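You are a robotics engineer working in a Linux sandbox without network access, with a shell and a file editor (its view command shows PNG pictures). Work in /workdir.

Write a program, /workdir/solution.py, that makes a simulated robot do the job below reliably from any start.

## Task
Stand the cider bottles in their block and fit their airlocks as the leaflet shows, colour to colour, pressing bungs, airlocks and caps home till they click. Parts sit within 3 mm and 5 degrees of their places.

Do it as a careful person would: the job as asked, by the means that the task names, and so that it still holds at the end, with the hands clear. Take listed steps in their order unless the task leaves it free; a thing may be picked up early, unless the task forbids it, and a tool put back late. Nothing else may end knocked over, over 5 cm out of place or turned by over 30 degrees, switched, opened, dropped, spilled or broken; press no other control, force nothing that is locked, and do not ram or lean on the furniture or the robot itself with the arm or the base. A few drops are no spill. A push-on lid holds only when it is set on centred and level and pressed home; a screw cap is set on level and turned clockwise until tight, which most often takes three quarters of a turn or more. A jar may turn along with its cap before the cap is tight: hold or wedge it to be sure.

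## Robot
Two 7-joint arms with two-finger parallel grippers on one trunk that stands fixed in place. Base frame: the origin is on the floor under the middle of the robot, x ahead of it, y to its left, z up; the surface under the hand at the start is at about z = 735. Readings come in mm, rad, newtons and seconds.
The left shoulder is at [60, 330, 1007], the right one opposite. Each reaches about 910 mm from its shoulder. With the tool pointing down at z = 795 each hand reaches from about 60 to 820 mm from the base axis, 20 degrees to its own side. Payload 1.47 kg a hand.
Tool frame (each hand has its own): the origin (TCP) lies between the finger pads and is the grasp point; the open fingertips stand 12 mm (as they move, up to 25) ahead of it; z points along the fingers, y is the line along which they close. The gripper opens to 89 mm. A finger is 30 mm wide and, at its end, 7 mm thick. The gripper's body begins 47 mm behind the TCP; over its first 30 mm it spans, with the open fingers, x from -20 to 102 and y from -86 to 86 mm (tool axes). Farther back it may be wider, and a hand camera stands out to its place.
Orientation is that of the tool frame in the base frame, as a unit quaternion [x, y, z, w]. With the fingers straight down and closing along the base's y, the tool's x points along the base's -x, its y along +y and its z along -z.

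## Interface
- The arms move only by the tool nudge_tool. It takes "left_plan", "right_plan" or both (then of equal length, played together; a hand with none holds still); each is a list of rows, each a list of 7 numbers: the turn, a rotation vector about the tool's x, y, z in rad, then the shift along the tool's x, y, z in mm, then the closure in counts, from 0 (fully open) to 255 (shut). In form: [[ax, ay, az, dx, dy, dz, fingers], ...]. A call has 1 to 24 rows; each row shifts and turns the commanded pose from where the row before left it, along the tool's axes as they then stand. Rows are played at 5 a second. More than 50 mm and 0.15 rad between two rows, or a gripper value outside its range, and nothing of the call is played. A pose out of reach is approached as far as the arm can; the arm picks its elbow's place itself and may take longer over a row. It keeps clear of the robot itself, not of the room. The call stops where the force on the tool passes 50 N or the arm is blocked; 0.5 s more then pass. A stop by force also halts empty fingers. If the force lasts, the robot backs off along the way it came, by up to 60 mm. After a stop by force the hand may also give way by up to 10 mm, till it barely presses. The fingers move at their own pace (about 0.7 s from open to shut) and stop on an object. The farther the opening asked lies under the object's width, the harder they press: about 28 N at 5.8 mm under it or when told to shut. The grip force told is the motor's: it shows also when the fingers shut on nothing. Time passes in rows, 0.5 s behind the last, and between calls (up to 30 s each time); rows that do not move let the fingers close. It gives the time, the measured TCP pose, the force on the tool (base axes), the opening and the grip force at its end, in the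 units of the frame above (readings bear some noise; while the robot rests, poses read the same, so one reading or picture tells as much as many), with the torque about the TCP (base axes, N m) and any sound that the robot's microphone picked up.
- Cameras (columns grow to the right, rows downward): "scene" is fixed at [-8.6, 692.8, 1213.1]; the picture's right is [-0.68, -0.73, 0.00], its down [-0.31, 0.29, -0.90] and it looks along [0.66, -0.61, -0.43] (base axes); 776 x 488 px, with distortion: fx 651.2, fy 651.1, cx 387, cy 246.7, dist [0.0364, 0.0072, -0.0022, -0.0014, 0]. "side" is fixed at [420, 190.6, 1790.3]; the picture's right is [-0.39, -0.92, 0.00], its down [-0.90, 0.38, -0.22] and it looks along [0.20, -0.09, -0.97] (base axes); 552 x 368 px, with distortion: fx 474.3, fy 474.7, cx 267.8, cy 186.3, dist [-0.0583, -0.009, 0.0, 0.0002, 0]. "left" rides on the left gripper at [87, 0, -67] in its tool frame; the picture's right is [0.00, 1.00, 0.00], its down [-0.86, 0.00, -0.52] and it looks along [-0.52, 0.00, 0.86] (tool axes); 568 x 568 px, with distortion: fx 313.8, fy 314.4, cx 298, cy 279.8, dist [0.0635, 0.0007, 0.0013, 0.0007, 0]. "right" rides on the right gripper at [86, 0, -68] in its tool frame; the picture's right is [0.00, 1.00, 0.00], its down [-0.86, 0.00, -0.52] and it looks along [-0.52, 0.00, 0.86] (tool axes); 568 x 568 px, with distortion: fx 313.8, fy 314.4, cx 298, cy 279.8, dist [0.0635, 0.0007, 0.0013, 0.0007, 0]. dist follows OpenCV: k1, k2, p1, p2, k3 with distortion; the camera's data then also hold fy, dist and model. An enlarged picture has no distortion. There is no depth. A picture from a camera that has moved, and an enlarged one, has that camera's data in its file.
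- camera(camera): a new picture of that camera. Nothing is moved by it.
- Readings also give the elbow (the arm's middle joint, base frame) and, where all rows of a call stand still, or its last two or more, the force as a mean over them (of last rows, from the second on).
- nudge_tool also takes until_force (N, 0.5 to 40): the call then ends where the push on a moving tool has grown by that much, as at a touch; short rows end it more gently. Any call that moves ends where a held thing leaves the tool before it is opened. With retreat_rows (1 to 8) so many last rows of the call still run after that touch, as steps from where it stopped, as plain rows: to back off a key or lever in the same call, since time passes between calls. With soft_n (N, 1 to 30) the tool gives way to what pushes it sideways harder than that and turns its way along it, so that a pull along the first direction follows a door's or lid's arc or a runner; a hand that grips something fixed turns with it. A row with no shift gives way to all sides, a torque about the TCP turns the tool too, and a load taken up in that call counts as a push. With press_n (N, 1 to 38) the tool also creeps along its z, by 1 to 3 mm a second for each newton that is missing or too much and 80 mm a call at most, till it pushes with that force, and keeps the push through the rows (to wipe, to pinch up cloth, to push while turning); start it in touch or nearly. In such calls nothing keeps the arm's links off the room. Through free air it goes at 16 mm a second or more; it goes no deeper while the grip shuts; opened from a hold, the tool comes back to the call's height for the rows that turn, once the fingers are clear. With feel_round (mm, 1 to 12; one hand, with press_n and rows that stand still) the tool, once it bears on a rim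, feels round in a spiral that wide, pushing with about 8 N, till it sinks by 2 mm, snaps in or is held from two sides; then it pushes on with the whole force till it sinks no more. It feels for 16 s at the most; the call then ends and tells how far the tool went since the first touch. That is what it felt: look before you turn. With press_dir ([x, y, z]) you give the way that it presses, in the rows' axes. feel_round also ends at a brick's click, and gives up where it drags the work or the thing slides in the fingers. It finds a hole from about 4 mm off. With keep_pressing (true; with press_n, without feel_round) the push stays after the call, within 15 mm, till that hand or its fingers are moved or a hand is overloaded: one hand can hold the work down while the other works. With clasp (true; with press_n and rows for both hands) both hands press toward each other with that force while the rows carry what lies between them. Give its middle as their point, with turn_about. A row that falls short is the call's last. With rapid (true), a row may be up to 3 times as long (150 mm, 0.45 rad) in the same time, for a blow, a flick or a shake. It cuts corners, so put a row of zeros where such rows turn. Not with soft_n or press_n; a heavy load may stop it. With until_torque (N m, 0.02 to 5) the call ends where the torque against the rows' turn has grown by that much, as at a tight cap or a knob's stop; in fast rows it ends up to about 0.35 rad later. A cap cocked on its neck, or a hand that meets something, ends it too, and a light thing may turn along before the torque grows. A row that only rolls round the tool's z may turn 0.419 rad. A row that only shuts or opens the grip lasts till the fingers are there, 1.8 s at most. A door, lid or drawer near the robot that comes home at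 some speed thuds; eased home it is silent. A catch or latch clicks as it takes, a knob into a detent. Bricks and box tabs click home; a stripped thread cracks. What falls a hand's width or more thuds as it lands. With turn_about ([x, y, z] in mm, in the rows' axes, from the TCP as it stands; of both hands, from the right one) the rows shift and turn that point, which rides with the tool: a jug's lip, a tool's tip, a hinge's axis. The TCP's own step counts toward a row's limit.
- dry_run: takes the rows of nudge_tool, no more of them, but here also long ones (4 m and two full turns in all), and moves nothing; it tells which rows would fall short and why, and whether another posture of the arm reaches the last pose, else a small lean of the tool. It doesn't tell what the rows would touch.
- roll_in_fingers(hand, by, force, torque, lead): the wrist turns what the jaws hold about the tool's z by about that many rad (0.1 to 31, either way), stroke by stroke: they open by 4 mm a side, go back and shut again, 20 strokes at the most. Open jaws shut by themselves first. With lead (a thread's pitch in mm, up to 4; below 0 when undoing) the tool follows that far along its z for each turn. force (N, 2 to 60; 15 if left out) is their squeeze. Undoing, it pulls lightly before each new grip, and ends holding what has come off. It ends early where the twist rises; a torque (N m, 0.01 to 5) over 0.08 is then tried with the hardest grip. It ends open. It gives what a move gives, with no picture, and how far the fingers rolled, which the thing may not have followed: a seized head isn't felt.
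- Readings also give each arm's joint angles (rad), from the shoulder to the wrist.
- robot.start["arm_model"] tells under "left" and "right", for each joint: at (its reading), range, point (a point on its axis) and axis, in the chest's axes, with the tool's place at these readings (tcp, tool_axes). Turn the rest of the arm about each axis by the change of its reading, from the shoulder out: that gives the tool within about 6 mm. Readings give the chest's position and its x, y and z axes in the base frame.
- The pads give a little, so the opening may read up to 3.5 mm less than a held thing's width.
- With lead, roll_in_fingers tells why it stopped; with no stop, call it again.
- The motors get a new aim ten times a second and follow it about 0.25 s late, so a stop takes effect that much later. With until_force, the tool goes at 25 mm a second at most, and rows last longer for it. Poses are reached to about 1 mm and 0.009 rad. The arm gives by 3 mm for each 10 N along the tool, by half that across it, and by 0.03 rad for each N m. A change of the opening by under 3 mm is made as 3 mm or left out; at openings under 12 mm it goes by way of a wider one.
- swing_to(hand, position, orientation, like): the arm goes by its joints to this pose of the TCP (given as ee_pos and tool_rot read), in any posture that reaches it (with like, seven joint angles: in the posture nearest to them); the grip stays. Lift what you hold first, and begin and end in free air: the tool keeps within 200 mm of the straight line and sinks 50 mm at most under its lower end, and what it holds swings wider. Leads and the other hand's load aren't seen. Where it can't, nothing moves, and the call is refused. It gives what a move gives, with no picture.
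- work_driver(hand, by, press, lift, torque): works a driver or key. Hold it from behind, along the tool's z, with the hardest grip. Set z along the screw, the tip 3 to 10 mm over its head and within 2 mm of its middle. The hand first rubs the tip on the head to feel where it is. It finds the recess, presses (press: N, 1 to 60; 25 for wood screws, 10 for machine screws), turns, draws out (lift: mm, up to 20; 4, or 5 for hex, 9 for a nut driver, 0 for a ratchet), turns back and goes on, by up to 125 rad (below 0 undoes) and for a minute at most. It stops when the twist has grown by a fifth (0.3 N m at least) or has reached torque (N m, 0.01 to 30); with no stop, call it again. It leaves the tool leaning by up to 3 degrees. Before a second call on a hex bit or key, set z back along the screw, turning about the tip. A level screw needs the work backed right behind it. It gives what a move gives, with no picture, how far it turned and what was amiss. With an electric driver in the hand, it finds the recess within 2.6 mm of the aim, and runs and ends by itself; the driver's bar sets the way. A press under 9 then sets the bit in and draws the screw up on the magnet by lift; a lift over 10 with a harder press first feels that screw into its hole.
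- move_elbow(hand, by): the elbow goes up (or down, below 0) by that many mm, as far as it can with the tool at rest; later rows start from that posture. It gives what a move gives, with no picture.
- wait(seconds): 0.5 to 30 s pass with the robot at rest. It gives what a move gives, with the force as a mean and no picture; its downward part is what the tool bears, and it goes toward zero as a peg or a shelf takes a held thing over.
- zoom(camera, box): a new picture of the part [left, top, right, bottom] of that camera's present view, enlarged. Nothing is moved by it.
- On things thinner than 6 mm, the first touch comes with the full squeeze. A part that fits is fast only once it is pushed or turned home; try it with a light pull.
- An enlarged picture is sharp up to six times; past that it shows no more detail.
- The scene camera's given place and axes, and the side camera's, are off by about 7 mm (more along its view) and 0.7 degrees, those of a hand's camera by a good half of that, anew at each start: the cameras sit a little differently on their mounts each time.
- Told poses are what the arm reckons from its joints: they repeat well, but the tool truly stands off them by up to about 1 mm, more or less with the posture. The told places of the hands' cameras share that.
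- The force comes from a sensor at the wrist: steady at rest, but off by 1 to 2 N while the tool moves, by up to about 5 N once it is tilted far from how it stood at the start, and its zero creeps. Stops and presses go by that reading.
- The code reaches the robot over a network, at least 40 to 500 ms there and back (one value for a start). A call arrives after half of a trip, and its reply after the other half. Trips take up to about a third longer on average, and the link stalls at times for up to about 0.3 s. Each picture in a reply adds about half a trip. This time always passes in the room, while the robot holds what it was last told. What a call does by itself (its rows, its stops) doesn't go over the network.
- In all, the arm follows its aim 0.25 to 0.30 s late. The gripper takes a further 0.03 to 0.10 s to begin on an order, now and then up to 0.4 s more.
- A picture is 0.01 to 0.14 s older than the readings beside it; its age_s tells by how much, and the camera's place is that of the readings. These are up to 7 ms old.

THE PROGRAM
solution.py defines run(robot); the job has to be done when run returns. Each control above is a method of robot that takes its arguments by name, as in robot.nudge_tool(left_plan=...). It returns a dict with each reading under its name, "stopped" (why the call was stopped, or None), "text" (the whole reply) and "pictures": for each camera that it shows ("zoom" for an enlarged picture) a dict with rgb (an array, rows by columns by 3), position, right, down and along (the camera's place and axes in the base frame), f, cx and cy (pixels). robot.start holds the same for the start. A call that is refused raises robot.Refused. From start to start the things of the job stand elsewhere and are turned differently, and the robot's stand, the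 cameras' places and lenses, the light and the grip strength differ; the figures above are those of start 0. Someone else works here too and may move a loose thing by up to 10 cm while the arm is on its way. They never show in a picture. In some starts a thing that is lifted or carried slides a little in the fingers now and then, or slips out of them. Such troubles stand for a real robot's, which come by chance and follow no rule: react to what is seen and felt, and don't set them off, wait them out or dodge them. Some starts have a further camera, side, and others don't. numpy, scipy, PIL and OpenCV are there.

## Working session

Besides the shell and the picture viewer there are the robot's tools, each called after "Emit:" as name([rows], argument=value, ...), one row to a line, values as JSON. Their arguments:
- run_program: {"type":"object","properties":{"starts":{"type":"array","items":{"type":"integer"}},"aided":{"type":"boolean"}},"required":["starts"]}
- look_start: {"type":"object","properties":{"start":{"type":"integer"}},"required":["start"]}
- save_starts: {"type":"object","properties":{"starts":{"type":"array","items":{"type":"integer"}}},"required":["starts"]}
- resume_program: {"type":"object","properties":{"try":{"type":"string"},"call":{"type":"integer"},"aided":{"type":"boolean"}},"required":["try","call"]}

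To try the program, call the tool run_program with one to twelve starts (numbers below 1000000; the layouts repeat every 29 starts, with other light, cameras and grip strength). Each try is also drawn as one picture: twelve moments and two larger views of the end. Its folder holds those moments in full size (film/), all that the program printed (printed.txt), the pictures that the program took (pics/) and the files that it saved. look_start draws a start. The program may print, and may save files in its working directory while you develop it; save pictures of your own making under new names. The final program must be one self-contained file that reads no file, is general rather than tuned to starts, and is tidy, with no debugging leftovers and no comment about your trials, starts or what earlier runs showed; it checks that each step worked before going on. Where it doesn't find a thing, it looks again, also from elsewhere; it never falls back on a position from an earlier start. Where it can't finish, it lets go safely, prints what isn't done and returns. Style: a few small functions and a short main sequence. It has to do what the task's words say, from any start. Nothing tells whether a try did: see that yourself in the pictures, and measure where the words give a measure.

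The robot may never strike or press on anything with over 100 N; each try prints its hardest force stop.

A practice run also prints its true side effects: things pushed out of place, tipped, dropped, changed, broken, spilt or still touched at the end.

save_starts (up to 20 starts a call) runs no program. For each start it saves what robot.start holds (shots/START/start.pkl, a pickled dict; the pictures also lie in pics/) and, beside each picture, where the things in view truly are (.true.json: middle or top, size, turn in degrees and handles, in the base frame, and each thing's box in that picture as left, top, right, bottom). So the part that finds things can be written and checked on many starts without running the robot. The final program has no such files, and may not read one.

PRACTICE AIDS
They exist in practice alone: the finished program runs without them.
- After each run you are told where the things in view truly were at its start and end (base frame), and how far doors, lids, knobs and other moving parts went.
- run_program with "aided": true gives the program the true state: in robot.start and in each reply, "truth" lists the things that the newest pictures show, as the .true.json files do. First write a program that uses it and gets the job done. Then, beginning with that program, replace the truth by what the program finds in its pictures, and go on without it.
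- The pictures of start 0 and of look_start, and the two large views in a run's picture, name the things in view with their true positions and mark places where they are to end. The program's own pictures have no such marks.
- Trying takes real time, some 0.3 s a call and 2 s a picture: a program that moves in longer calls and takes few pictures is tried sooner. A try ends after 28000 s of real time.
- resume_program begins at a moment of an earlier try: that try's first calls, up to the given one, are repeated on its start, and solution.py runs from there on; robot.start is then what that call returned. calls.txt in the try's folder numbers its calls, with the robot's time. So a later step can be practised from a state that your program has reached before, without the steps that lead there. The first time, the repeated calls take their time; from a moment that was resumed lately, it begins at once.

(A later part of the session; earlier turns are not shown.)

```bash
cd /workdir; cat src/c_vision.py src/c_world.py
```

```text
# ---------------------------------------------------------------- pictures

MATERIALS = ('table', 'wood', 'amber', 'pale', 'green', 'red', 'dark', 'any')
TABLE_TOP, PALE, DARK, ANY = (MATERIALS.index(name) for name in ('table', 'pale', 'dark', 'any'))


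def chroma(rgb):
    """Log ratios of red and of blue to green, and the brightness."""
    smooth = cv2.GaussianBlur(rgb.astype(np.float32), (0, 0), 0.8) + 8
    red, green, blue = cv2.split(smooth)
    return np.log(red / green), np.log(blue / green), smooth.max(2)


def table_tint(rgb):
    red, blue, _ = chroma(rgb)
    yellow = (np.abs(red - 0.09) < 0.12) & (np.abs(blue + 0.45) < 0.17)
    return np.median(red[yellow]), np.median(blue[yellow])


def classify(rgb, tint):
    """The material of each pixel, judged against the table's colour."""
    red, blue, light = chroma(rgb)
    blue -= tint[1]
    warm = red - tint[0] + 0.3 * blue
    tests = (warm > 0.06, blue < -0.22, (blue > 0.16) & (warm < 0.07), warm < -0.17, warm > 0.4,
             (light < np.where(blue > 0.17, 70, 48)) & (np.abs(warm) < 0.2))
    labels = np.zeros(light.shape, np.uint8)
    for index, test in enumerate(tests, 1):
        labels[test] = index
    return labels


def sample(image, pixels, blend=cv2.INTER_LINEAR):
    x, y = np.moveaxis(pixels.astype(np.float32), -1, 0)
    return cv2.remap(image, x, y, blend, borderMode=cv2.BORDER_REPLICATE)


class View:
    """A picture without distortion, with its camera's pose and its pixels' materials."""

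    def __init__(self, picture, tint, correction):
        self.focal = np.array([picture['f'], picture.get('fy', picture['f'])])
        self.centre = np.array([picture['cx'], picture['cy']])
        self.told = frame(picture['position'])
        axes = np.column_stack([picture[axis] for axis in ('right', 'down', 'along')])
        self.told[:3, :3] = Rotation.from_matrix(axes).as_matrix()
        self.pose = self.told @ correction
        rgb = picture['rgb']
        if 'dist' in picture:
            lens = np.diag([*self.focal, 1.0])
            lens[:2, 2] = self.centre
            grid = cv2.initUndistortRectifyMap(lens, np.array(picture['dist']), None, lens, rgb.shape[1::-1],
                                               cv2.CV_32FC1)
            rgb = cv2.remap(rgb, *grid, cv2.INTER_LINEAR, borderValue=(20, 20, 20))
        self.labels = classify(rgb, tint)
        self.rgb = cv2.GaussianBlur(rgb.astype(np.float32), (0, 0), 0.7 if 'dist' in picture else 1.1)
        self.size = np.array(self.labels.shape[::-1])

    @property
    def eye(self):
        return self.pose[:3, 3]

    def project(self, points):
        local = (np.asarray(points) - self.eye) @ self.pose[:3, :3]
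        return self.centre + self.focal * local[..., :2] / np.maximum(local[..., 2:], 10)

    def ray(self, pixels):
        flat = (pixels - self.centre) / self.focal
        return unit(np.append(flat, np.ones_like(flat[..., :1]), -1) @ self.pose[:3, :3].T)

    def scale(self, point):
        """Millimetres a pixel at this point."""
        return max((point - self.eye) @ self.pose[:3, 2], 10) / self.focal[0]

    def holds(self, pixels, border=0):
        return np.all((pixels >= border) & (pixels <= self.size - 1 - border), -1)

    def labels_at(self, pixels):
        return np.where(self.holds(pixels), sample(self.labels, pixels, cv2.INTER_NEAREST), DARK)

    def silhouettes(self, shape, pose):
        """Each piece's material, the pixels round it and their points, the nearest piece first."""
        height = (self.eye - pose[:3, 3]) @ pose[:3, 2]
        for material, points in sorted(shape, key=lambda piece: abs(piece[1][:, 2].mean() - height)):
            pixels = self.project(apply(pose, points))
            hull = cv2.convexHull(pixels.astype(np.float32), returnPoints=False)[:, 0]
            yield MATERIALS.index(material), pixels[hull], points[hull]


def fill(image, pixels, value, margin=0):
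    corners = np.round(np.clip(pixels, -2000, 2000) * 16).astype(np.int32)
    cv2.fillConvexPoly(image, corners, value, shift=4)
    if margin:
        cv2.polylines(image, [corners], True, value, 2 * margin + 1, shift=4)


# ---------------------------------------------------------------- laying shapes on edges

class Outline:
    """Points on a shape's visible outlines in a view, and the edges that the picture shows near each."""

    def __init__(self, view, shape, pose, reach, hidden=None):
        self.view = view
        self.grain = view.scale(apply(pose, shape[0][1].mean(0)))
        covered = np.zeros(view.labels.shape, np.uint8) if hidden is None else hidden.copy()
        found = []
        for material, pixels, points in view.silhouettes(shape, pose):
            sides = np.roll(pixels, -1, 0) - pixels
            lengths = np.append(0, np.cumsum(np.linalg.norm(sides, axis=1)))
            at = np.interp(np.linspace(0, lengths[-1], 90, endpoint=False), lengths, np.arange(len(lengths)))
            index = np.minimum(at.astype(int), len(sides) - 1)
            spots = points[index] + (at - index)[:, None] * (np.roll(points, -1, 0) - points)[index]
            seen = view.project(apply(pose, spots))
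            shown = view.holds(seen, 3) & (sample(covered, seen[None], cv2.INTER_NEAREST)[0] == 0)
            weight = np.sqrt(lengths[-1] * self.grain / 90)
            found.append(np.column_stack([spots, unit(sides[index, ::-1] * [1, -1] + 1e-9),
                                          np.full((90, 2), (material, weight))])[shown])
            fill(covered, pixels, 1, 2)
        found = np.vstack(found)
        self.points, self.normals, self.weights = found[:, :3], found[:, 3:5], found[:, 6]
        self.pixels = view.project(apply(pose, self.points))
        self.offsets, self.strengths = np.zeros((2, len(found), 4))
        if len(found):
            self.search(found[:, 5:6], int(reach / self.grain) + 4)

    def search(self, materials, span):
        """The four strongest edges along each normal that have the right material inside."""
        rays = self.pixels[:, None] + self.normals[:, None] * np.arange(-span - 2, span + 3)[:, None]
        colours = sample(self.view.rgb, rays)
        steps = np.linalg.norm(colours[:, 2:] - colours[:, :-2], axis=2) / (colours[:, 1:-1].max(2) + 50)
        before, step, after = steps[:, :-2], steps[:, 1:-1], steps[:, 2:]
        inside = self.view.labels_at(rays[:, :-4])
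        fitting = np.where((inside == materials) | (materials == ANY) & (inside != DARK), 1, 0.15 * (inside != DARK))
        strengths = ((step >= before) & (step > after)) * fitting * step ** 2 / (step ** 2 + 0.07 ** 2)
        offsets = np.arange(-span, span + 1) + (after - before) / np.maximum(4 * step - 2 * before - 2 * after, 1e-6)
        best = np.argsort(-strengths, 1)[:, :4]
        self.strengths = np.take_along_axis(strengths, best, 1)
        self.offsets = np.clip(np.take_along_axis(offsets, best, 1), -span - 1, span + 1) * self.grain

    def shifts(self, pose):
        """How far each point moves along its normal, in mm, when the shape takes this pose."""
        return np.sum((self.view.project(apply(pose, self.points)) - self.pixels) * self.normals, 1) * self.grain


def align(sights, place, spread, reaches):
    """The offsets that best lay shapes on the pictures' edges, and the share of outline then matched.

    sights lists a view, a shape and a mask of hidden pixels (or None) for each pose that
    place(offsets) gives; spread tells how large each offset is likely to be.
    """
    spread = np.array(spread, float)
    offsets, share = np.zeros(len(spread)), 0.0
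    guesses = np.random.default_rng(0).normal(size=(1200, len(spread))) * np.linspace(0, 1.6, 1200)[:, None]
    for reach in reaches:
        outlines = [Outline(view, shape, pose, reach, hidden)
                    for (view, shape, hidden), pose in zip(sights, place(offsets * spread))]
        edges, strengths, weights = (np.concatenate([getattr(outline, name) for outline in outlines])
                                     for name in ('offsets', 'strengths', 'weights'))
        if len(edges) < 12:
            return offsets * spread, 0.0
        grains = np.concatenate([np.full((len(outline.points), 1), outline.grain) for outline in outlines])
        slopes = 100 * np.column_stack([
            np.concatenate([outline.shifts(pose) for outline, pose in zip(outlines, place((offsets + probe) * spread))])
            for probe in 0.01 * np.eye(len(spread))])

        def support(step, width):
            errors = edges - (step @ slopes.T)[..., None]
            return strengths / (1 + (errors / np.hypot(width, 0.6 * grains)) ** 2) ** 2

        step = np.zeros(len(spread))
        if reach == reaches[0]:
            merits = support(guesses, reach / 6).max(2) @ weights / weights.sum()
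            step = guesses[np.argmax(merits - 0.004 * np.sum(guesses ** 2, 1))]
        for width in reach * np.array([0.3, 0.3, 0.25, 0.2, 0.15, 0.15]) + 0.15:
            votes = support(step, width)
            nearest = edges[np.arange(len(edges)), votes.argmax(1)]
            trust = 0.06 * weights * votes.max(1) / (0.12 + 0.3 * grains[:, 0]) ** 2
            step = np.linalg.solve(slopes.T @ (trust[:, None] * slopes) + np.eye(len(spread)),
                                   slopes.T @ (trust * nearest) - offsets)
        offsets = offsets + step
        share = support(step, 0.7).max(1) @ weights / weights.sum()
    return offsets * spread, share


def refine(thing, views, spread, reaches=(8, 3, 1.5), shape=None, hidden=None):
    """The thing's pose as these views show it, shifted and turned about its middle, and the match."""
    middle = frame(thing.middle)
    free = np.flatnonzero(spread)

    def place(offsets):
        change = np.zeros(6)
        change[free] = offsets
        return [middle @ frame(change[:3], change[3:]) @ np.linalg.inv(middle) @ thing.pose] * len(views)

    sights = [(view, shape or thing.shape, hidden) for view in views]
    offsets, share = align(sights, place, np.array(spread)[free], reaches)
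    return place(offsets)[0], share
# ---------------------------------------------------------------- finding things

# The tilts at which a thing can rest, and the material by whose patches it is sought.
RESTS = {'holder': (0,), 'bottle': (0, 90), 'airlock': (90, 0, 180), 'cap': (0,), 'bung': (0, 68, 90, 180),
         'float': (0, 90)}


def painted(view, thing):
    """The materials that the thing would show in a window of the view, and that window."""
    pieces = list(view.silhouettes(thing.shape, thing.pose))
    pixels = np.vstack([outline for _, outline, _ in pieces])
    low, high = np.clip([pixels.min(0) - 6, pixels.max(0) + 7], 0, view.size).astype(int)
    canvas = np.zeros((high - low)[::-1], np.uint8)
    if canvas.size:
        for material, outline, _ in reversed(pieces):
            fill(canvas, outline - low, material)
    return canvas, (slice(low[1], high[1]), slice(low[0], high[0]))


def agreement(thing, views):
    """From -1 to 1: how well the views' materials fill the thing's picture and end at its border."""
    gains, areas = 0.0, 1e-6
    for view in views:
        if (thing.middle - view.eye) @ view.pose[:3, 2] < 60:
            continue
        canvas, window = painted(view, thing)
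        if canvas.any():
            labels = view.labels[window]
            telling = (canvas > 0) & (canvas != ANY) & (labels < DARK)
            grown = cv2.dilate(np.where(canvas == ANY, 0, canvas), np.ones((9, 9), np.uint8))
            spill = (cv2.dilate(canvas, np.ones((3, 3), np.uint8)) == 0) & (grown > 0) & (labels == grown)
            miss = np.where(labels == TABLE_TOP, 1, 0.5)[telling & (labels != canvas)].sum()
            weight = view.scale(thing.middle) ** 2
            gains += weight * (np.sum(telling & (labels == canvas)) - miss - np.sum(spill))
            areas += weight * (0.7 * np.sum(telling) + 0.3 * np.sum((canvas > 0) & (canvas != ANY)))
    return gains / areas * min(areas / 250, 1)


def explain(thing, views):
    """Marks the thing's pixels as accounted for."""
    for view in views:
        canvas, window = painted(view, thing)
        if canvas.any() and (thing.middle - view.eye) @ view.pose[:3, 2] > 60:
            labels = view.labels[window]
            for material, _ in thing.shape:
                index = MATERIALS.index(material)
                near = cv2.dilate((canvas == index).astype(np.uint8), np.ones((5, 5), np.uint8)) > 0
                labels[near & ((labels == index) | (thing.kind not in BOXES) & (labels != TABLE_TOP))] = ANY


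def patches(view, material):
    """Rays to the middles of a material's patches."""
    mask = cv2.morphologyEx((view.labels == MATERIALS.index(material)).astype(np.uint8), cv2.MORPH_OPEN,
                            np.ones((3, 3), np.uint8))
    _, _, stats, middles = cv2.connectedComponentsWithStats(mask)
    areas = stats[1:, cv2.CC_STAT_AREA]
    return view.ray(middles[1:][(areas > 24) & (areas < 20000)])


def clues(views, material):
    """Points over the table where a material's patches meet, the best attested first."""
    rays = [(view.eye, ray) for view in views for ray in patches(view, material) if ray[2] < -0.2]
    points = [eye + ray * (TABLE + 16 - eye[2]) / ray[2] for eye, ray in rays]
    for (eye, ray), (other_eye, other_ray) in itertools.combinations(rays, 2):
        if ray @ other_ray < 0.985 and eye is not other_eye:
            lengths = np.linalg.lstsq(np.column_stack([ray, -other_ray]), other_eye - eye, rcond=None)[0]
            ends = np.array([eye + lengths[0] * ray, other_eye + lengths[1] * other_ray])
            if np.linalg.norm(ends[0] - ends[1]) < 8:
                points.append(ends.mean(0))
    points = np.array([point for point in points if np.all((point > (200, -560, TABLE)) & (point < (1000, 760, 830)))])
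    found = []
    while len(points) and len(found) < 24:
        close = np.linalg.norm(points[:, None] - points, axis=2) < 9
        group = close[np.argmax(close.sum(1))]
        found.append(points[group].mean(0))
        points = points[~group]
    return found


def support_height(point, things):
    """The top of whatever lies under the point."""
    boxes = [thing for thing in things if thing.kind in ('block', 'holder')]
    return max([TABLE] + [TABLE + thing.points[:, 2].max() for thing in boxes
                          if thing.distance(np.append(point[:2], TABLE + 10)) < 0])


def lowered(thing, pose, height):
    return shifted(pose, (height - apply(pose, thing.points)[:, 2].min()) * UP)


def guesses(thing, views, known):
    """Poses in which the thing would rest at a patch of its material."""
    material = thing.colour or thing.shape[0][0]
    mark = np.vstack([points for made_of, points in thing.shape if made_of == material])
    mark = np.array([0, 0, 26 if thing.kind == 'airlock' else mark[:, 2].mean()])
    for clue in clues(views, material):
        for tilt in RESTS[thing.kind]:
            turns = circle(24)[:12] if thing.kind == 'holder' else circle(12 if tilt % 180 else 1)
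            for turn in turns:
                pose = frame(clue, (0, 0, turn)) @ frame(turn=(0, np.radians(tilt), 0)) @ frame(-mark)
                rested = lowered(thing, pose, TABLE)
                yield rested if pose[2, 3] < rested[2, 3] + 12 else lowered(thing, pose, support_height(clue, known))


def block_guesses(views):
    for red, green in itertools.product(clues(views, 'red'), clues(views, 'green')):
        if abs(np.linalg.norm(green - red) - 112) < 12 and abs(red[2] + green[2] - 2 * TABLE - 92) < 24:
            yield frame((*(red + green)[:2] / 2, TABLE), (0, 0, heading(green - red))) @ frame((0, 40.5, 0))


def settled(thing, views):
    """The thing's pose fitted to the views: as it rests, or freely where that matches clearly better."""
    round_one = thing.kind not in BOXES and abs(thing.pose[2, 2]) > 0.99
    views = [view for view in views if view.holds(view.project(thing.middle))]
    if not views:
        return thing.pose
    pose, share = refine(thing, views, (5, 5, 0, 0, 0, 0 if round_one else 0.06 if thing.kind in BOXES else 0.2))
    if thing.kind not in BOXES:
        loose, loose_share = refine(Thing(thing.kind, thing.colour, pose), views, (3, 3, 4, 0.1, 0.1, 0.1), (6, 3, 1.5))
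        moved = np.abs(apply(loose, thing.points) - apply(pose, thing.points))[:, 2].max()
        if moved > 3.5 and loose_share > share + 0.06:
            return loose
    return pose


def find(kind, colour, views, known):
    """The thing of this kind that the views show best, apart from the known ones, or None."""
    wanted = Thing(kind, colour)
    poses = block_guesses(views) if kind == 'block' else guesses(wanted, views, known)
    rated = [(agreement(thing, views), thing) for thing in (Thing(kind, colour, pose) for pose in poses)
             if all(other.distance(thing.middle) > 0 for other in known)]
    fitted = [Thing(kind, colour, settled(thing, views))
              for merit, thing in sorted(rated, key=first, reverse=True)[:4] if merit > 0]
    merit, best = max(((agreement(thing, views), thing) for thing in fitted), key=first, default=(0, None))
    best and setattr(best, 'merit', merit)
    return best if merit > 0.3 else None


def find_leaflet(views):
    """The leaflet, by the front edge of the large patch of table that it hides in every view."""
    grid = np.dstack([*np.meshgrid(np.arange(680, 1080, 4.0), np.arange(-520, 760, 4.0)), np.full((320, 100), TABLE)])
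    labels = np.array([view.labels_at(view.project(grid)) for view in views])
    hidden = (labels != TABLE_TOP).all(0) & (labels == PALE).any(0)
    hidden = cv2.morphologyEx(hidden.astype(np.uint8), cv2.MORPH_CLOSE, np.ones((3, 3), np.uint8))
    hidden = cv2.morphologyEx(hidden, cv2.MORPH_OPEN, np.ones((3, 3), np.uint8))
    outlines = cv2.findContours(hidden, cv2.RETR_EXTERNAL, cv2.CHAIN_APPROX_SIMPLE)[0]
    if not outlines:
        return None
    hull = cv2.approxPolyDP(cv2.convexHull(max(outlines, key=cv2.contourArea)), 2.5, True)[:, 0]
    corners = grid[hull[:, 1], hull[:, 0]]
    sides = np.roll(corners, -1, 0) - corners
    front = np.argmin(sides[:, 1])
    if sides[front, 1] > -200:
        return None
    return Thing('leaflet', '', frame(corners[front] + sides[front] / 2, (0, 0, heading(sides[front]))))
```

```bash
cd /workdir; cat src/d_arm.py src/e_plan.py
```

```text
# ---------------------------------------------------------------- the arms

LINK = 62


def fingertip(width):
    """How far the fingertips stand ahead of the TCP at this opening."""
    return np.sqrt(55 ** 2 - (width / 2 - 9.33) ** 2) - 30.04


def hand_balls(width):
    """Balls (x, y, z, radius) in the tool frame that fill the hand at this opening."""
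    tip, side = fingertip(width), width / 2
    half = [(x, side + 3.2, tip - back, 3.2) for x in np.linspace(-12.5, 12.5, 5) for back in (3.2, 9, 15)]
    half += [(x, side + 6, tip - back, 6) for x in (-10, 0, 10) for back in (23, 33)]
    half += [(x, side + out, tip - back, 10) for x in (-6, 6) for out, back in ((10, 46), (24, 60))]
    half += [(0, 0.35 * width + 46, -0.3 * width - 39, 14), (0, 22, -77, 31), (0, 15, -110, 39)]
    middle = [(91, 0, -77, 21), (63, 0, -98, 15), (-40, 0, -90, 24), (0, 0, -150, 43), (0, 0, -200, 52),
              (0, 0, -247, 58)]
    return np.vstack([half, np.array(half) * [1, -1, 1, 1], middle])


def carried(poses, balls):
    """The balls as each of these poses places them."""
    centres = balls[:, :3] @ np.swapaxes(poses[..., :3, :3], -1, -2) + poses[..., None, :3, 3]
    return np.concatenate([centres, np.broadcast_to(balls[:, 3:], (*centres.shape[:-1], 1))], -1)


def tool_pose(position, azimuth, tilt):
    """The fingers point down but for a tilt toward the azimuth; the camera is on that side."""
    return frame(position, (0, 0, azimuth)) @ frame(turn=(0, -tilt, 0)) @ frame(turn=(np.pi, 0, 0))


class Chain:
    """An arm's kinematics, for many postures at once."""

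    def __init__(self, model, chest, side):
        self.side = side
        self.at = np.array(model['at'])
        self.limits = np.array(model['range']).T + [[0.12], [-0.12]]
        self.limits[0, 3] = 0.6
        self.points, self.axes = apply(chest, model['point']), unit(np.array(model['axis'])) @ chest[:3, :3].T
        self.tool = frame(model['tcp'])
        self.tool[:3, :3] = Rotation.from_matrix(np.transpose(model['tool_axes'])).as_matrix()
        self.tool = chest @ self.tool

    def forward(self, joints):
        """The tool's poses, and the joints' points and axes."""
        poses, points, axes = np.tile(np.eye(4), (len(joints), 1, 1)), [], []
        for point, axis, angles in zip(self.points, self.axes, (joints - self.at).T):
            points.append(poses[:, :3, :3] @ point + poses[:, :3, 3])
            axes.append(poses[:, :3, :3] @ axis)
            poses[:, :3, :3] = poses[:, :3, :3] @ Rotation.from_rotvec(np.outer(angles, axis)).as_matrix()
            poses[:, :3, 3] = points[-1] - poses[:, :3, :3] @ point
        return poses @ self.tool, np.stack(points, 1), np.stack(axes, 1)

    def approach(self, targets, joints, rounds=12):
        """Postures near these that reach the targets, and whether each does."""
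        for _ in range(rounds):
            poses, points, axes = self.forward(joints)
            turns = Rotation.from_matrix(targets[:, :3, :3] @ np.swapaxes(poses[:, :3, :3], 1, 2))
            errors = np.hstack([(targets - poses)[:, :3, 3] / 300, turns.as_rotvec()])
            slopes = np.concatenate([np.cross(axes, poses[:, None, :3, 3] - points) / 300, axes], 2)
            damping = 1e-3 + 0.3 * np.sum(errors ** 2, 1)
            square = np.swapaxes(slopes, 1, 2) @ slopes + damping[:, None, None] * np.eye(6)
            steps = (slopes @ np.linalg.solve(square, errors[..., None]))[..., 0]
            joints = joints + steps / np.maximum(1, np.abs(steps).max(1, keepdims=True) / 0.5)
            joints = np.clip(joints, *self.limits)
        return joints, np.linalg.norm(errors, axis=1) < 2e-3

    def solve(self, targets):
        """Postures with the elbow up that reach the targets, and whether each does."""
        wrists = targets[:, :3, 3] - 247 * targets[:, :3, 2] - self.points[0]
        joints = np.tile([0, 0.1, 0, 1.9, 0, 1.1, 0], (len(targets), 1))
        joints[:, 0] = -self.side * np.arctan2(wrists[:, 1], wrists[:, 0])
        poses, _, axes = self.forward(joints)
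        twists = np.sum(np.cross(poses[:, :3, 1], targets[:, :3, 1]) * axes[:, 6], 1)
        joints[:, 6] = np.arctan2(twists, np.sum(poses[:, :3, 1] * targets[:, :3, 1], 1))
        return self.approach(targets, joints, 22)

    def within_reach(self, targets):
        """The targets, drawn in level toward the shoulder where the wrist would be too far out."""
        wrists = targets[:, :3, 3] - 247 * targets[:, :3, 2] - self.points[0]
        allowed = np.sqrt(np.maximum(590 ** 2 - wrists[:, 2] ** 2, 300 ** 2))
        excess = np.maximum(np.hypot(*wrists[:, :2].T) - allowed, 0)
        targets = targets.copy()
        targets[:, :2, 3] -= unit(wrists[:, :2]) * excess[:, None]
        return targets

    def strain(self, joints):
        """A cost that grows as a posture nears its limits or a stretched elbow."""
        spare = np.minimum(joints - self.limits[0], self.limits[1] - joints)
        return np.sum(np.maximum(0, 1 - spare / 0.4) ** 2, 1) + 0.15 * np.sum(joints[:, [2, 4]] ** 2, 1)

    def link_balls(self, joints):
        _, points, _ = self.forward(joints)
        centres = [points[:, a] + share * (points[:, b] - points[:, a])
                   for a, b, shares in ((1, 3, (0.4, 0.7)), (3, 4, (0, 0.25, 0.5, 0.75, 1))) for share in shares]
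        return np.dstack([np.stack(centres, 1), np.full((len(joints), len(centres)), LINK)])


class Arm:
    """One arm: its readings, the pose last asked of it, what it holds and its plain moves."""

    def __init__(self, robot, name, readings):
        self.robot, self.name, self.readings = robot, name, readings
        self.side = 1 if name == 'left' else -1
        chest = frame(readings['chest position'])
        chest[:3, :3] = np.transpose(readings['chest axes'])
        self.chain = Chain(readings['arm_model'][name], chest, self.side)
        self.aim, self.closure = self.pose, 0
        self.load, self.grasp, self.other = None, None, None

    def read(self, key):
        return np.array(self.readings[f'{self.name}_{key}'], float)

    @property
    def pose(self):
        return frame(self.read('ee_pos'), Rotation.from_quat(self.read('tool_rot')).as_rotvec())

    @property
    def joints(self):
        return self.read('joint angles')

    @property
    def width(self):
        return float(self.read('gripper_width'))

    def call(self, control, **arguments):
        try:
            reply = control(**arguments)
        except self.robot.Refused as refusal:
            raise Trouble(f'the {self.name} arm refused: {refusal}') from None
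        self.readings.update(reply)
        return reply

    def swing(self, pose, joints):
        reply = self.call(self.robot.swing_to, hand=self.name, position=pose[:3, 3].tolist(), like=joints.tolist(),
                          orientation=Rotation.from_matrix(pose[:3, :3]).as_quat().tolist())
        self.aim = self.pose if reply['stopped'] else pose
        if reply['stopped']:
            raise Trouble(f"the {self.name} arm was stopped: {reply['stopped']}")

    def play(self, rows, **options):
        plan = [[*map(float, row), self.closure] for row in rows]
        return self.call(self.robot.nudge_tool, **{f'{self.name}_plan': plan}, **options)

    def slide(self, target, step=15, **options):
        """Goes straight to the target; tells whether it got there."""
        change = np.linalg.inv(self.aim) @ target
        turn, shift = Rotation.from_matrix(change[:3, :3]).as_rotvec(), change[:3, 3]
        count = min(int(max(np.linalg.norm(shift) / step, np.linalg.norm(turn) / 0.08)) + 1, 24)
        rows = [[*turn / count, *shift / count @ frame(turn=turn * row / count)[:3, :3]] for row in range(count)]
        stopped = self.play(rows, **options)['stopped']
        arrived = not stopped and np.linalg.norm((self.pose - target)[:3, 3]) < 4
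        self.aim = target if arrived else self.pose
        return arrived

    def open_to(self, width):
        self.closure = int(np.clip(round((88.8 - width) / 0.351), 0, 255))
        self.play([np.zeros(6)])

    def balls(self, joints, poses=None):
        """Balls that cover the arm, the hand and its load in each of these postures."""
        poses = self.chain.forward(joints)[0] if poses is None else poses
        balls = [carried(poses, hand_balls(self.width)), self.chain.link_balls(joints)]
        if self.load:
            balls.append(carried(poses @ np.linalg.inv(self.grasp), self.load.balls()))
        return np.concatenate(balls, 1)
# ---------------------------------------------------------------- clearances and routes

WALL, COLUMNS = -600, 140


def gap(things, balls):
    """The least distance from each set of balls to the things."""
    return np.min([(thing.distance(balls[..., :3]) - balls[..., 3]).min(-1) for thing in things]
                  + [np.full(balls.shape[:-2], 99.0)], 0)


def table_gap(balls):
    return (balls[..., 2] - balls[..., 3]).min(-1) - TABLE


def room_gap(balls, other):
    """The least distance from each set of balls to the side wall, the arms' columns and the other arm."""
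    balls = balls[:, balls[0, :, 3] > 15]
    others = other.balls(other.joints[None])[0]
    others = others[others[:, 3] > 15]
    apart = np.linalg.norm(balls[..., None, :3] - others[:, :3], axis=-1) - others[:, 3] - 15
    behind = np.where(balls[..., 3] < LINK, balls[..., 0] - COLUMNS, 999)
    return (np.min([apart.min(-1), balls[..., 1] - WALL, behind], 0) - balls[..., 3]).min(-1)


def subdivided(stops, step):
    """The postures with more between them, so that no joint turns by more than a step."""
    legs = [np.linspace(a, b, int(np.abs(b - a).max() / step) + 2)[1:]
            for a, b in zip(stops, stops[1:]) if np.abs(b - a).max() > 0.01]
    return np.vstack([stops[:1], *legs] if legs else stops[[0, -1]])


def route_cost(arm, stops, things):
    path = subdivided(stops, 0.05)
    poses = arm.chain.forward(path)[0]
    balls = arm.balls(path, poses)
    clear = np.min([gap(things, balls), table_gap(balls), room_gap(balls, arm.other) + 15], 0)
    from_ends = np.linalg.norm(poses[:, None, :3, 3] - poses[[0, -1], :3, 3], axis=2)
    needed = np.min(clear[[0, -1]] - 3 + 0.15 * from_ends, 1)
    if np.any(clear < np.minimum(needed, 12)):
        return np.inf
    cost = 0.05 * len(path) + 0.2 * len(stops) + 0.1 * np.max(np.minimum(needed, 45) - clear)
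    if arm.load and arm.load.kind == 'bottle':
        lean = np.arccos(np.clip(poses[:, 2, :3] @ arm.grasp[2, :3], -1, 1))
        cost += 20 * max(lean.max() - 0.1, 0)
    return cost


def routes(arm, goal):
    """Ways to the goal posture: straight, then ever higher and with more stops; a bottle stays upright."""
    yield np.array([arm.joints, goal])
    for count, level in itertools.product((2, 4, 7), (940, 1000, 1060, 1120, 1190)):
        stops = np.linspace(arm.joints, goal, count)
        targets = arm.chain.forward(stops)[0]
        targets[:, 2, 3] = np.maximum(targets[:, 2, 3], level)
        if arm.load and arm.load.kind == 'bottle':
            axes = targets[:, :3, :3] @ arm.grasp[2, :3]
            targets[:, :3, :3] = Rotation.from_rotvec(np.cross(axes, UP)).as_matrix() @ targets[:, :3, :3]
        stops, _ = arm.chain.approach(arm.chain.within_reach(targets), stops)
        yield np.vstack([arm.joints, stops, goal])


def travel(arm, target, things, near=None):
    """Brings the tool to the target by the best clear route, in a posture like near."""
    (goal,), (reached,) = (arm.chain.solve(target[None]) if near is None else
                           arm.chain.approach(target[None], near[None]))
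    things = [thing for thing in things if thing is not arm.load]
    cost, stops = min(((route_cost(arm, stops, things), stops) for stops in routes(arm, goal)), key=first)
    if not reached or cost == np.inf:
        raise Trouble(f'the {arm.name} arm has no clear way')
    stops = subdivided(stops, 1.2)[1:]
    for stop, pose in zip(stops, [*arm.chain.forward(stops)[0][:-1], target]):
        arm.swing(pose, stop)


def park(arm, things):
    home = tool_pose((300, 430 * arm.side, 1170), 0, 0)
    if np.linalg.norm((arm.aim - home)[:3, 3]) > 5:
        travel(arm, home, things)


# ---------------------------------------------------------------- grasps

# Where a part is pinched: the height on it, its width there, and how far behind the fingertips.
PINCH = {'bottle': (138, 26, 7), 'bung': (23, 28, 5), 'airlock': (55, 35, 5.5), 'float': (29, 22, 4),
         'cap': (6.5, 42, 4.3)}
SLACK = 10
BACK = frame((0, 0, -60))
LIFT = 55 * UP


def grasps_of(kind):
    """Tool poses in a part's frame, tilted about the closing line, with the pad's middle or a corner."""
    height, width, inset = PINCH[kind]
    return np.array([tool_pose((0, 0, height), 0, tilt) @ frame((offset, 0, inset - fingertip(width)))
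                     for tilt in wrap(circle(24))
                     for offset in {0, 0 if kind in ('airlock', 'bottle') else 9 * np.sign(np.sin(2 * tilt).round(3))}])


def spins_of(part, pose):
    """Turns about the part's axis to try: all round, or, where it lies, near a level closing line."""
    if abs(pose[2, 2]) > 0.7 or part.kind == 'bottle':
        return np.array([yawed(angle) for angle in circle(24)])
    level = heading(pose[2, :2])
    return np.array([yawed(level + half + roll) for half in (0, np.pi) for roll in np.linspace(-0.55, 0.55, 11)])


def reach_costs(arm, kind, tools, things, supports):
    """How awkward each tool pose at a part is, with the ways back and up (infinite if barred); the postures."""
    costs, postures = np.full(len(tools), np.inf), np.zeros((len(tools), 7))
    hand = hand_balls(PINCH[kind][1] + SLACK)
    hand[hand[:, 3] > 8, 3] += 3
    free = np.flatnonzero((table_gap(carried(tools, hand)) > 1) & (tools[:, 2, 2] < 0.55))
    free = free[gap(supports, carried(tools[free], hand_balls(PINCH[kind][1]))) > 0.8]
    clear = gap(things, carried(tools[free], hand))
    free, clear = free[clear > 0], clear[clear > 0]
    if len(free):
        postures[free], reached = arm.chain.solve(tools[free])
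        free, clear = free[reached], clear[reached]
    if len(free):
        here, joints = tools[free], postures[free]
        cost = 2 * (1 + here[:, 2, 2]) + arm.chain.strain(joints)
        for there in (here @ BACK, shifted(here, LIFT)):
            nearby, reached = arm.chain.approach(there, joints, 6)
            reached &= room_gap(arm.balls(nearby, there), arm.other) > 10
            clear = np.min([clear] + [gap(things, carried(poses, hand)) for poses in (there, (here + there) / 2)], 0)
            cost += np.where(reached, np.sum((nearby - joints) ** 2, 1) + arm.chain.strain(nearby) / 2, np.inf)
        costs[free] = np.where(clear > 0, cost + 6 / (np.abs(clear) + 1), np.inf)
    return costs, postures


class Reaches:
    """An arm's tool poses at a part, for each grasp and each spin, with their costs and postures."""

    def __init__(self, arm, part, pose, grasps, things, supports=(), spins=None):
        self.tools = pose @ (spins_of(part, pose) if spins is None else spins) @ grasps[:, None]
        things = [thing for thing in things if thing is not part and thing not in supports]
        costs, postures = reach_costs(arm, part.kind, self.tools.reshape(-1, 4, 4), things, supports)
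        self.costs = costs.reshape(self.tools.shape[:2])
        self.postures = postures.reshape(*self.costs.shape, 7)

    def best(self, extra=0):
        """The least cost with these extra costs, and that tool pose and posture."""
        costs = self.costs + extra
        index = np.unravel_index(np.argmin(costs), costs.shape)
        return costs[index], self.tools[index], self.postures[index]


@dataclass
class Move:
    cost: float
    arm: Arm
    tool: np.ndarray
    joints: np.ndarray
    spot: np.ndarray = None


def direct_move(arms, part, start, goal, things, supports=()):
    """The best way for one arm to take the part at start and set it at goal."""
    moves = []
    grasps = grasps_of(part.kind)
    for arm in arms:
        picks = Reaches(arm, part, start, grasps, things)
        usable = np.isfinite(picks.costs).any(1)
        places = np.full(picks.costs.shape, np.inf)
        if usable.any():
            costs = Reaches(arm, part, goal, grasps[usable], things, supports).costs
            places[usable] = costs if part.kind == 'bottle' else costs.min(1, keepdims=True)
        cost, tool, joints = picks.best(places)
        moves.append(Move(cost, arm, tool, joints))
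    return min(moves, key=lambda move: move.cost)


def free_spots(part, things):
    """Places on the table between the arms, the roomiest first."""
    spots = np.array([(x, y, TABLE + 20) for x in range(340, 621, 20) for y in range(-260, 261, 20)], float)
    room = np.min([thing.distance(spots) - (25 if thing.kind in ('bottle', 'block') else 0)
                   for thing in things if thing is not part], 0)
    merit = np.minimum(room, 85) - 0.1 * np.hypot(spots[:, 0] - 450, spots[:, 1])
    for _ in range(4):
        spot = spots[np.argmax(merit)]
        merit[np.linalg.norm(spots - spot, axis=1) < 110] = -np.inf
        yield np.array([*spot[:2], TABLE])


def resting_poses(part, spot, goal):
    """Poses in which the part may be put down at the spot."""
    quarters = [frame(spot, (0, 0, heading(goal[:3, 0]) + angle)) for angle in circle(4)]
    if part.kind == 'airlock':
        return [frame(spot, (0, 0, angle)) @ frame((-45, 0, 17.4), (0, np.pi / 2, 0)) for angle in circle(4)]
    return quarters if part.kind == 'bottle' else quarters[:1]


def relay_move(arms, part, goal, things, supports):
    """The best way to put the part down at a spot from where it can be set at goal."""
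    best = Move(np.inf, None, None, None)
    for spot in free_spots(part, things):
        for pose in resting_poses(part, spot, goal):
            move = direct_move(arms, part, part.pose, pose, things)
            if move.cost < best.cost:
                move.cost += direct_move(arms, part, pose, goal, things, supports).cost
                move.spot = pose
                best = min(best, move, key=lambda move: move.cost)
        if best.cost < 7:
            break
    return best


def plan_move(arms, part, goal, things, supports):
    """The next move of the part: straight to its goal or, if that is awkward, to a better spot."""
    move = direct_move(arms, part, part.pose, goal, things, supports)
    if move.cost > (5 if part.kind == 'airlock' else 3):
        relay = relay_move(arms, part, goal, things, supports)
        move = relay if relay.cost < move.cost else move
    if move.cost == np.inf:
        raise Trouble(f'no hand can get at the {part}')
    return move
```

```bash
cd /workdir; cat dev/x2.py dev/truth.py dev/v.py dev/v1.py dev/mk.sh dev/mkr.sh dev/shape.py dev/fake.py dev/off3.py; ls runs; ls shots | head -40
```

```text
import pickle,time
from PIL import Image
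np.set_printoptions(precision=1,suppress=True,linewidth=220)
SEAT={'bung':134,'airlock':10,'float':53,'cap':64}
ENTER={'bottle':34,'bung':16,'airlock':20,'float':22,'cap':11}
def rep(tag,arm):
    r=arm.readings; extra={k:r.pop(k)[:50] for k in('heard','stopped') if r.get(k)}
    print(f"  {tag} F={arm.read('force')} w={arm.width} g={arm.read('gripper_force')}",extra or '')
def snap(robot,name,cam,X=None,size=90):
    if X is None: p=robot.camera(camera=cam); 
    else:
        v=View(robot.start['pictures'][cam],(0,0),np.eye(4)); c=v.project(X); k=size/v.scale(X)
        p=robot.zoom(camera=cam,box=[int(x) for x in np.clip([*(c-k),*(c+k)],0,[*v.size,*v.size])])
    return p
def show(r,kind,X):
    for t in r.get('truth') or []:
        if kind in t['name'] and np.hypot(*(np.array(t['centre'])-X)[:2])<40 and (kind!='airlock' or t['name']==kind): print('   truth',t['centre'],t['yaw'],t['tilt'],t['foot_top_z'],'want',X)
def run(robot):
    readings=dict(robot.start); arms=[Arm(robot,h,readings) for h in('left','right')]
    arms[0].other,arms[1].other=arms[1],arms[0]
    blk=[t for t in robot.start['truth'] if t['name']=='bottle block'][0]
    lay=[l for l in LAYOUTS.values() if any(t['name']=='bottle block' and np.abs(np.subtract(t['centre'],blk['centre'])).max()<2 for t in l)][0]
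    T=things_of_truth(lay); blk=[t for t in T if t.kind=='block'][0]; tower={'red':[blk],'green':[blk]}
    for a in arms: park(a,T)
    for kind in ('bottle','bung','airlock','float','cap'):
        for col in('red','green'):
          p=[t for t in T if t.kind==kind and t.colour in(col,'') and t not in tower['red']][0]; tw=tower[col]
          goal=blk.pose@frame((-56 if col=='red' else 56,5.8,12)) if kind=='bottle' else tw[min(len(tw)-1,3)].pose@frame((0,0,SEAT[kind]))
          sup=tw[1:]
          while p not in tw:
            t0=time.time(); m=plan_move(arms,p,goal,T,sup); arm=m.arm; G=np.linalg.inv(p.pose)@m.tool
            print('==',col,kind,arm.name,round(m.cost,1),'phi',np.degrees(np.arctan2(G[2,0],-G[2,2])).round(),'relay' if m.spot is not None else '',f'{time.time()-t0:.1f}s')
            park(arm.other,T)
            arm.open_to(PINCH[kind][1]+SLACK); travel(arm,m.tool@BACK,T,m.joints)
            show(snap(robot,'',arm.name),kind,apply(p.pose,(0,0,SHAPES[kind][-1][1][-1,2]/2)))
            arm.slide(m.tool,until_force=10)
            arm.open_to(0); rep('shut',arm)
            if arm.width<5: return
            arm.load,arm.grasp=p,np.linalg.inv(p.pose)@arm.pose
            arm.slide(shifted(arm.aim,LIFT)); rep('lifted',arm)
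            dest=goal if m.spot is None else m.spot
            c,place,q=Reaches(arm,p,dest,G[None],T,sup if m.spot is None else(),np.eye(4)[None] if kind=='bottle' else None).best()
            place=place@np.linalg.inv(G)@arm.grasp
            travel(arm,shifted(place,LIFT),T,q)
            E=ENTER[kind] if m.spot is None else 0
            arm.slide(shifted(place,(E+5)*UP)); rep('hover',arm)
            mid=(0,0,SHAPES[kind][-1][1][-1,2]/2)
            show(snap(robot,'',arm.name),kind,apply(arm.pose@np.linalg.inv(arm.grasp),mid))
            arm.slide(shifted(arm.aim,-(E+5+(0 if kind=='float' and E else 6))*UP),step=3,until_force=4); rep(f'touch {(arm.pose-place)[:3,3]}',arm)
            if E and kind not in('float','bottle'):
              for n in (8,16,24,32,38):
                r=arm.play([np.zeros(6)]*6,press_n=n,press_dir=(-arm.pose[2,:3]).tolist(),**({'soft_n':2} if col=='green' else {})); rep(f'press{n} {(arm.pose-place)[:3,3]} {np.degrees(Rotation.from_matrix(arm.pose[:3,:3]@place[:3,:3].T).as_rotvec())}',arm)
                if r.get('heard') or (arm.pose-place)[2,3]<-12: break
            arm.aim=arm.pose
            arm.open_to(PINCH[kind][1]+SLACK); rep('open',arm); arm.load=None
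            arm.slide(arm.aim@BACK); p.pose=dest
            if m.spot is None: tw.append(p)
            show(snap(robot,'',arm.name),kind,apply(dest,mid))
    for a in arms: park(a,T)
def things_of_truth(tr, sizes=None):
    out=[]
    for t in tr:
        n=t['name']; c=np.array(t['centre'],float); yaw=np.radians(t['yaw'])
        kind={'bottle block':'block','airlock cap':'cap','airlock holder':'holder'}.get(n,'bottle' if 'cider' in n else n)
        col='red' if 'apple' in n else 'green' if 'pear' in n else t.get('colour','')
        if kind=='leaflet': P=frame([c[0],c[1],735],[0,0,yaw])@frame([0,-96.5,0])
        elif kind=='holder': P=frame([c[0],c[1],735],[0,0,yaw+np.pi/2])
        elif t['tilt']>45 and t['tilt']<135: P=frame(c,[0,0,yaw+np.pi])@frame(turn=[0,np.pi/2,0])@frame([0,0,-t['size'][2]/2])
        else: P=frame([c[0],c[1],t['foot_top_z'][0]],[0,0,yaw])
        out.append(Thing(kind,col,P))
    return out
import sys,pickle,glob,time,os
for m in ('a_head','b_things','c_vision','c_world'): exec(open(f'/workdir/src/{m}.py').read())
exec(open('/workdir/dev/truth.py').read())
from PIL import Image
np.set_printoptions(precision=1,suppress=True,linewidth=220)
L=pickle.load(open('/workdir/dev/layouts.pkl','rb'))
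def draw(v,items,k=1,pts=True):
    im=cv2.resize(np.clip(v.rgb,0,255).astype(np.uint8),None,fx=k,fy=k,interpolation=cv2.INTER_CUBIC)
    for shape,pose in items:
        o=Outline(v,shape,pose,1.0)
        good=(o.strengths*(np.abs(o.offsets)<.4+.6*o.grain)).max(1) if len(o.points) else []
        for p,g in zip(o.pixels,good): cv2.circle(im,tuple(np.round(((p+.5)*k-.5)*16).astype(int)),14,(0,255,255) if g>.4 else (255,0,255),-1,cv2.LINE_AA,4)
    return im
def compare(found,truth):
    out=[]
    for t in truth:
        c=[f for f in found if f and f.kind==t.kind and (f.colour==t.colour or not t.colour)]
        if not c: out.append(f'{t}: MISSING'); continue
        f=min(c,key=lambda f:np.linalg.norm(f.middle-t.middle)); ax=0 if t.kind in BOXES else 2
        a=np.degrees(angle_between(f.pose[:3,ax],t.pose[:3,ax])); a=min(a,180-a) if t.kind=='holder' else a
        out.append(f'{str(t)[:12]} {f.middle-t.middle} {a:.0f}d m{getattr(f,"merit",0):.2f}')
    return out
exec(open('/workdir/dev/v.py').read())
cal=pickle.load(open('dev/cal.pkl','rb'))
for s in map(int,sys.argv[1:]):
    d=f'runs/006_start{s}'; views=[]
    for h in('left','right'):
        ps=[pickle.load(open(f,'rb')) for f in sorted(glob.glob(f'{d}/{h}_s?.pkl'))]; tint=table_tint(ps[0]['rgb'])
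        views+=[View(p,tint,cal[d,h]) for p in ps]
    t0=time.time(); known=[]
    lf=find_leaflet(views); print('leaflet',lf and (lf.pose[:3,3],np.degrees(heading(lf.pose[:3,0]))))
    for kind,col in [('block',''),('bottle','red'),('bottle','green'),('holder',''),('holder',''),*[(k,c) for k in('airlock','cap','bung') for c in('red','green')],('float',''),('float','')]:
        t=find(kind,col,views,known+([lf] if lf else []))
        if t: known.append(t); explain(t,views)
    print(s,f'{time.time()-t0:.1f}s',len(known),*compare(known,things_of_truth(L[s])),sep='\n  ')
    Image.fromarray(np.vstack([np.hstack([draw(v,[(t.shape,t.pose) for t in known]) for v in vs]) for vs in (views[:4],views[4:])])).resize((1700,850)).save(f'm.png')
#!/bin/bash
# mk.sh devfile modules...
cd /workdir; d=$1; shift
(for m in "$@"; do cat src/$m*.py; echo; echo; done; cat dev/truth.py; python3 -c "import pickle;print('LAYOUTS=',pickle.load(open('dev/layouts.pkl','rb')))"; cat dev/$d.py) > solution.py; python3 -m py_compile solution.py
#!/bin/bash
cd /workdir; s=$1; shift; dev/mk.sh "$@"; python3 -c "
import pickle;d=pickle.load(open('shots/$s/start.pkl','rb'));print('START=',{'arm_model':d['arm_model']})" >> solution.py
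import sys
for m in ('a_head','b_things','c_vision'): exec(open(f'/workdir/src/{m}.py').read())
import pickle, glob
from PIL import Image
np.set_printoptions(precision=2,suppress=True,linewidth=220)
MOUNT=np.eye(4); MOUNT[:3,3]=[86.45,0,-67.6]; a=np.arcsin(0.5175); MOUNT[:3,:3]=np.array([[0,1,0],[-np.cos(a),0,-np.sin(a)],[-np.sin(a),0,np.cos(a)]]).T
def load(d,n):
    p=pickle.load(open(f'{d}/{n}.pkl','rb')); h=p['cam']
    v=View(p,table_tint(pickle.load(open(f'{d}/{h}_s0.pkl','rb'))['rgb']),np.eye(4)); v.p=p; return v
def draw(v,pieces,k=1):
    im=cv2.resize(v.rgb,None,fx=k,fy=k,interpolation=cv2.INTER_CUBIC)
    for m in {m for m,_ in pieces}:
        for e in v.edges(m): cv2.circle(im,tuple(np.round(((e+.5)*k-.5)*16).astype(int)),16,(0,255,255),-1,cv2.LINE_AA,4)
    for m,c in pieces:
        h=cv2.convexHull((((v.project(c)+.5)*k-.5)*16).astype(np.int32)); cv2.polylines(im,[h],True,(255,0,255),1,cv2.LINE_AA,4)
    return im
def fingers(w,P):
    tip=P[0]+np.sqrt(55**2-(w/2-P[1])**2)-55; out=[]
    for s in (-1,1):
        def slab(y0,y1,z1,half,r):
            a=np.linspace(0,np.pi/2,5); xz=[(sx*(half-r+r*np.cos(t)),z1-r+r*np.sin(t)) for sx in(-1,1) for t in a]+[(sx*half,tip-34) for sx in(-1,1)]
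            return np.array([(x,s*(w/2+y),z) for x,z in xz for y in(y0,y1)])
        out+= [('dark',slab(P[2],P[3],tip,P[4],P[5])),('dark',slab(P[3],P[6],tip-P[7],P[8],P[9])),('dark',slab(0,P[2],tip-P[10],P[4]-P[10],P[5]))]
    return out
if __name__=='__main__':
    d='runs/006_start13'; P=[25,8.9,1.3,6.8,15.5,3,12.5,13,15.5,.5,1]
    ims=[]
    for n,w in (('left_openz',88.8),('left_shutz',0)):
        v=load(d,n); T=v.told@np.linalg.inv(MOUNT)
        ims.append(draw(v,[(m,apply(T,c)) for m,c in fingers(w,P)]))
    v=load(d,'right_b1'); ims.append(draw(v,Thing('block','',frame([525,154,735],[0,0,np.radians(84)])).pieces()))
    Image.fromarray(np.hstack(ims)).save('m.png')
class Fake:
    class Refused(Exception): pass
    def __init__(s,n):
        s.start=pickle.load(open(f'/workdir/shots/{n}/start.pkl','rb')); s.start['truth']=L[n]; s.st=dict(s.start); s.calls=0
        s.ch={h:Arm(None,h,s.st).chain for h in('left','right')}
    def put(s,h,q,P=None):
        P=s.ch[h].forward(q[None])[0][0] if P is None else P; s.calls+=1
        s.st.update({h+'_joint angles':q.tolist(),h+'_ee_pos':P[:3,3].tolist(),h+'_tool_rot':Rotation.from_matrix(P[:3,:3]).as_quat().tolist(),'stopped':None}); return dict(s.st)
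    def swing_to(s,hand,position,orientation,like): return s.put(hand,np.array(like),frame(position,Rotation.from_quat(orientation).as_rotvec()))
    def nudge_tool(s,left_plan=None,right_plan=None,**kw):
        h='left' if left_plan else 'right'; a=Arm(None,h,s.st); P=a.pose; q=a.joints
        for r in left_plan or right_plan:
            P=P@frame(r[3:6],r[:3]); q=s.ch[h].approach(P[None],q[None],4)[0][0]; s.st[h+'_gripper_width']=max(88.8-.351*r[6],28 if r[6]==253 else 0)
        return s.put(h,q,P)
exec(open('/workdir/dev/off.py').read().split("if __name__")[0])
exec(open('/workdir/dev/fake.py').read())
LAYOUTS=L
exec(open('/workdir/dev/x2.py').read())
rep=snap=show=lambda *a:None
import builtins
def print(*a,**k): OUT.append(f'{a[2][:2]} {a[3][0]}{a[4]} {a[6]:.0f}{" R" if a[7] else ""}')
for s in map(int,sys.argv[1:]):
    OUT=[]; t0=time.time(); F=Fake(s)
    try: run(F)
    except Trouble as e: OUT.append('!!! '+str(e))
    builtins.print(s,'|'.join(OUT),F.calls,f'{time.time()-t0:.0f}s',flush=True)
003_start0
004_start0
005_start0
006_start0
006_start13
006_start28
006_start3
007_start12
008_start17
009_start23
009_start9
010_start9
011_start23
012_start23
0
1
10
11
12
13
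14
15
16
17
18
19
2
20
21
22
23
24
25
26
27
28
3
4
5
6
7
8
9
```

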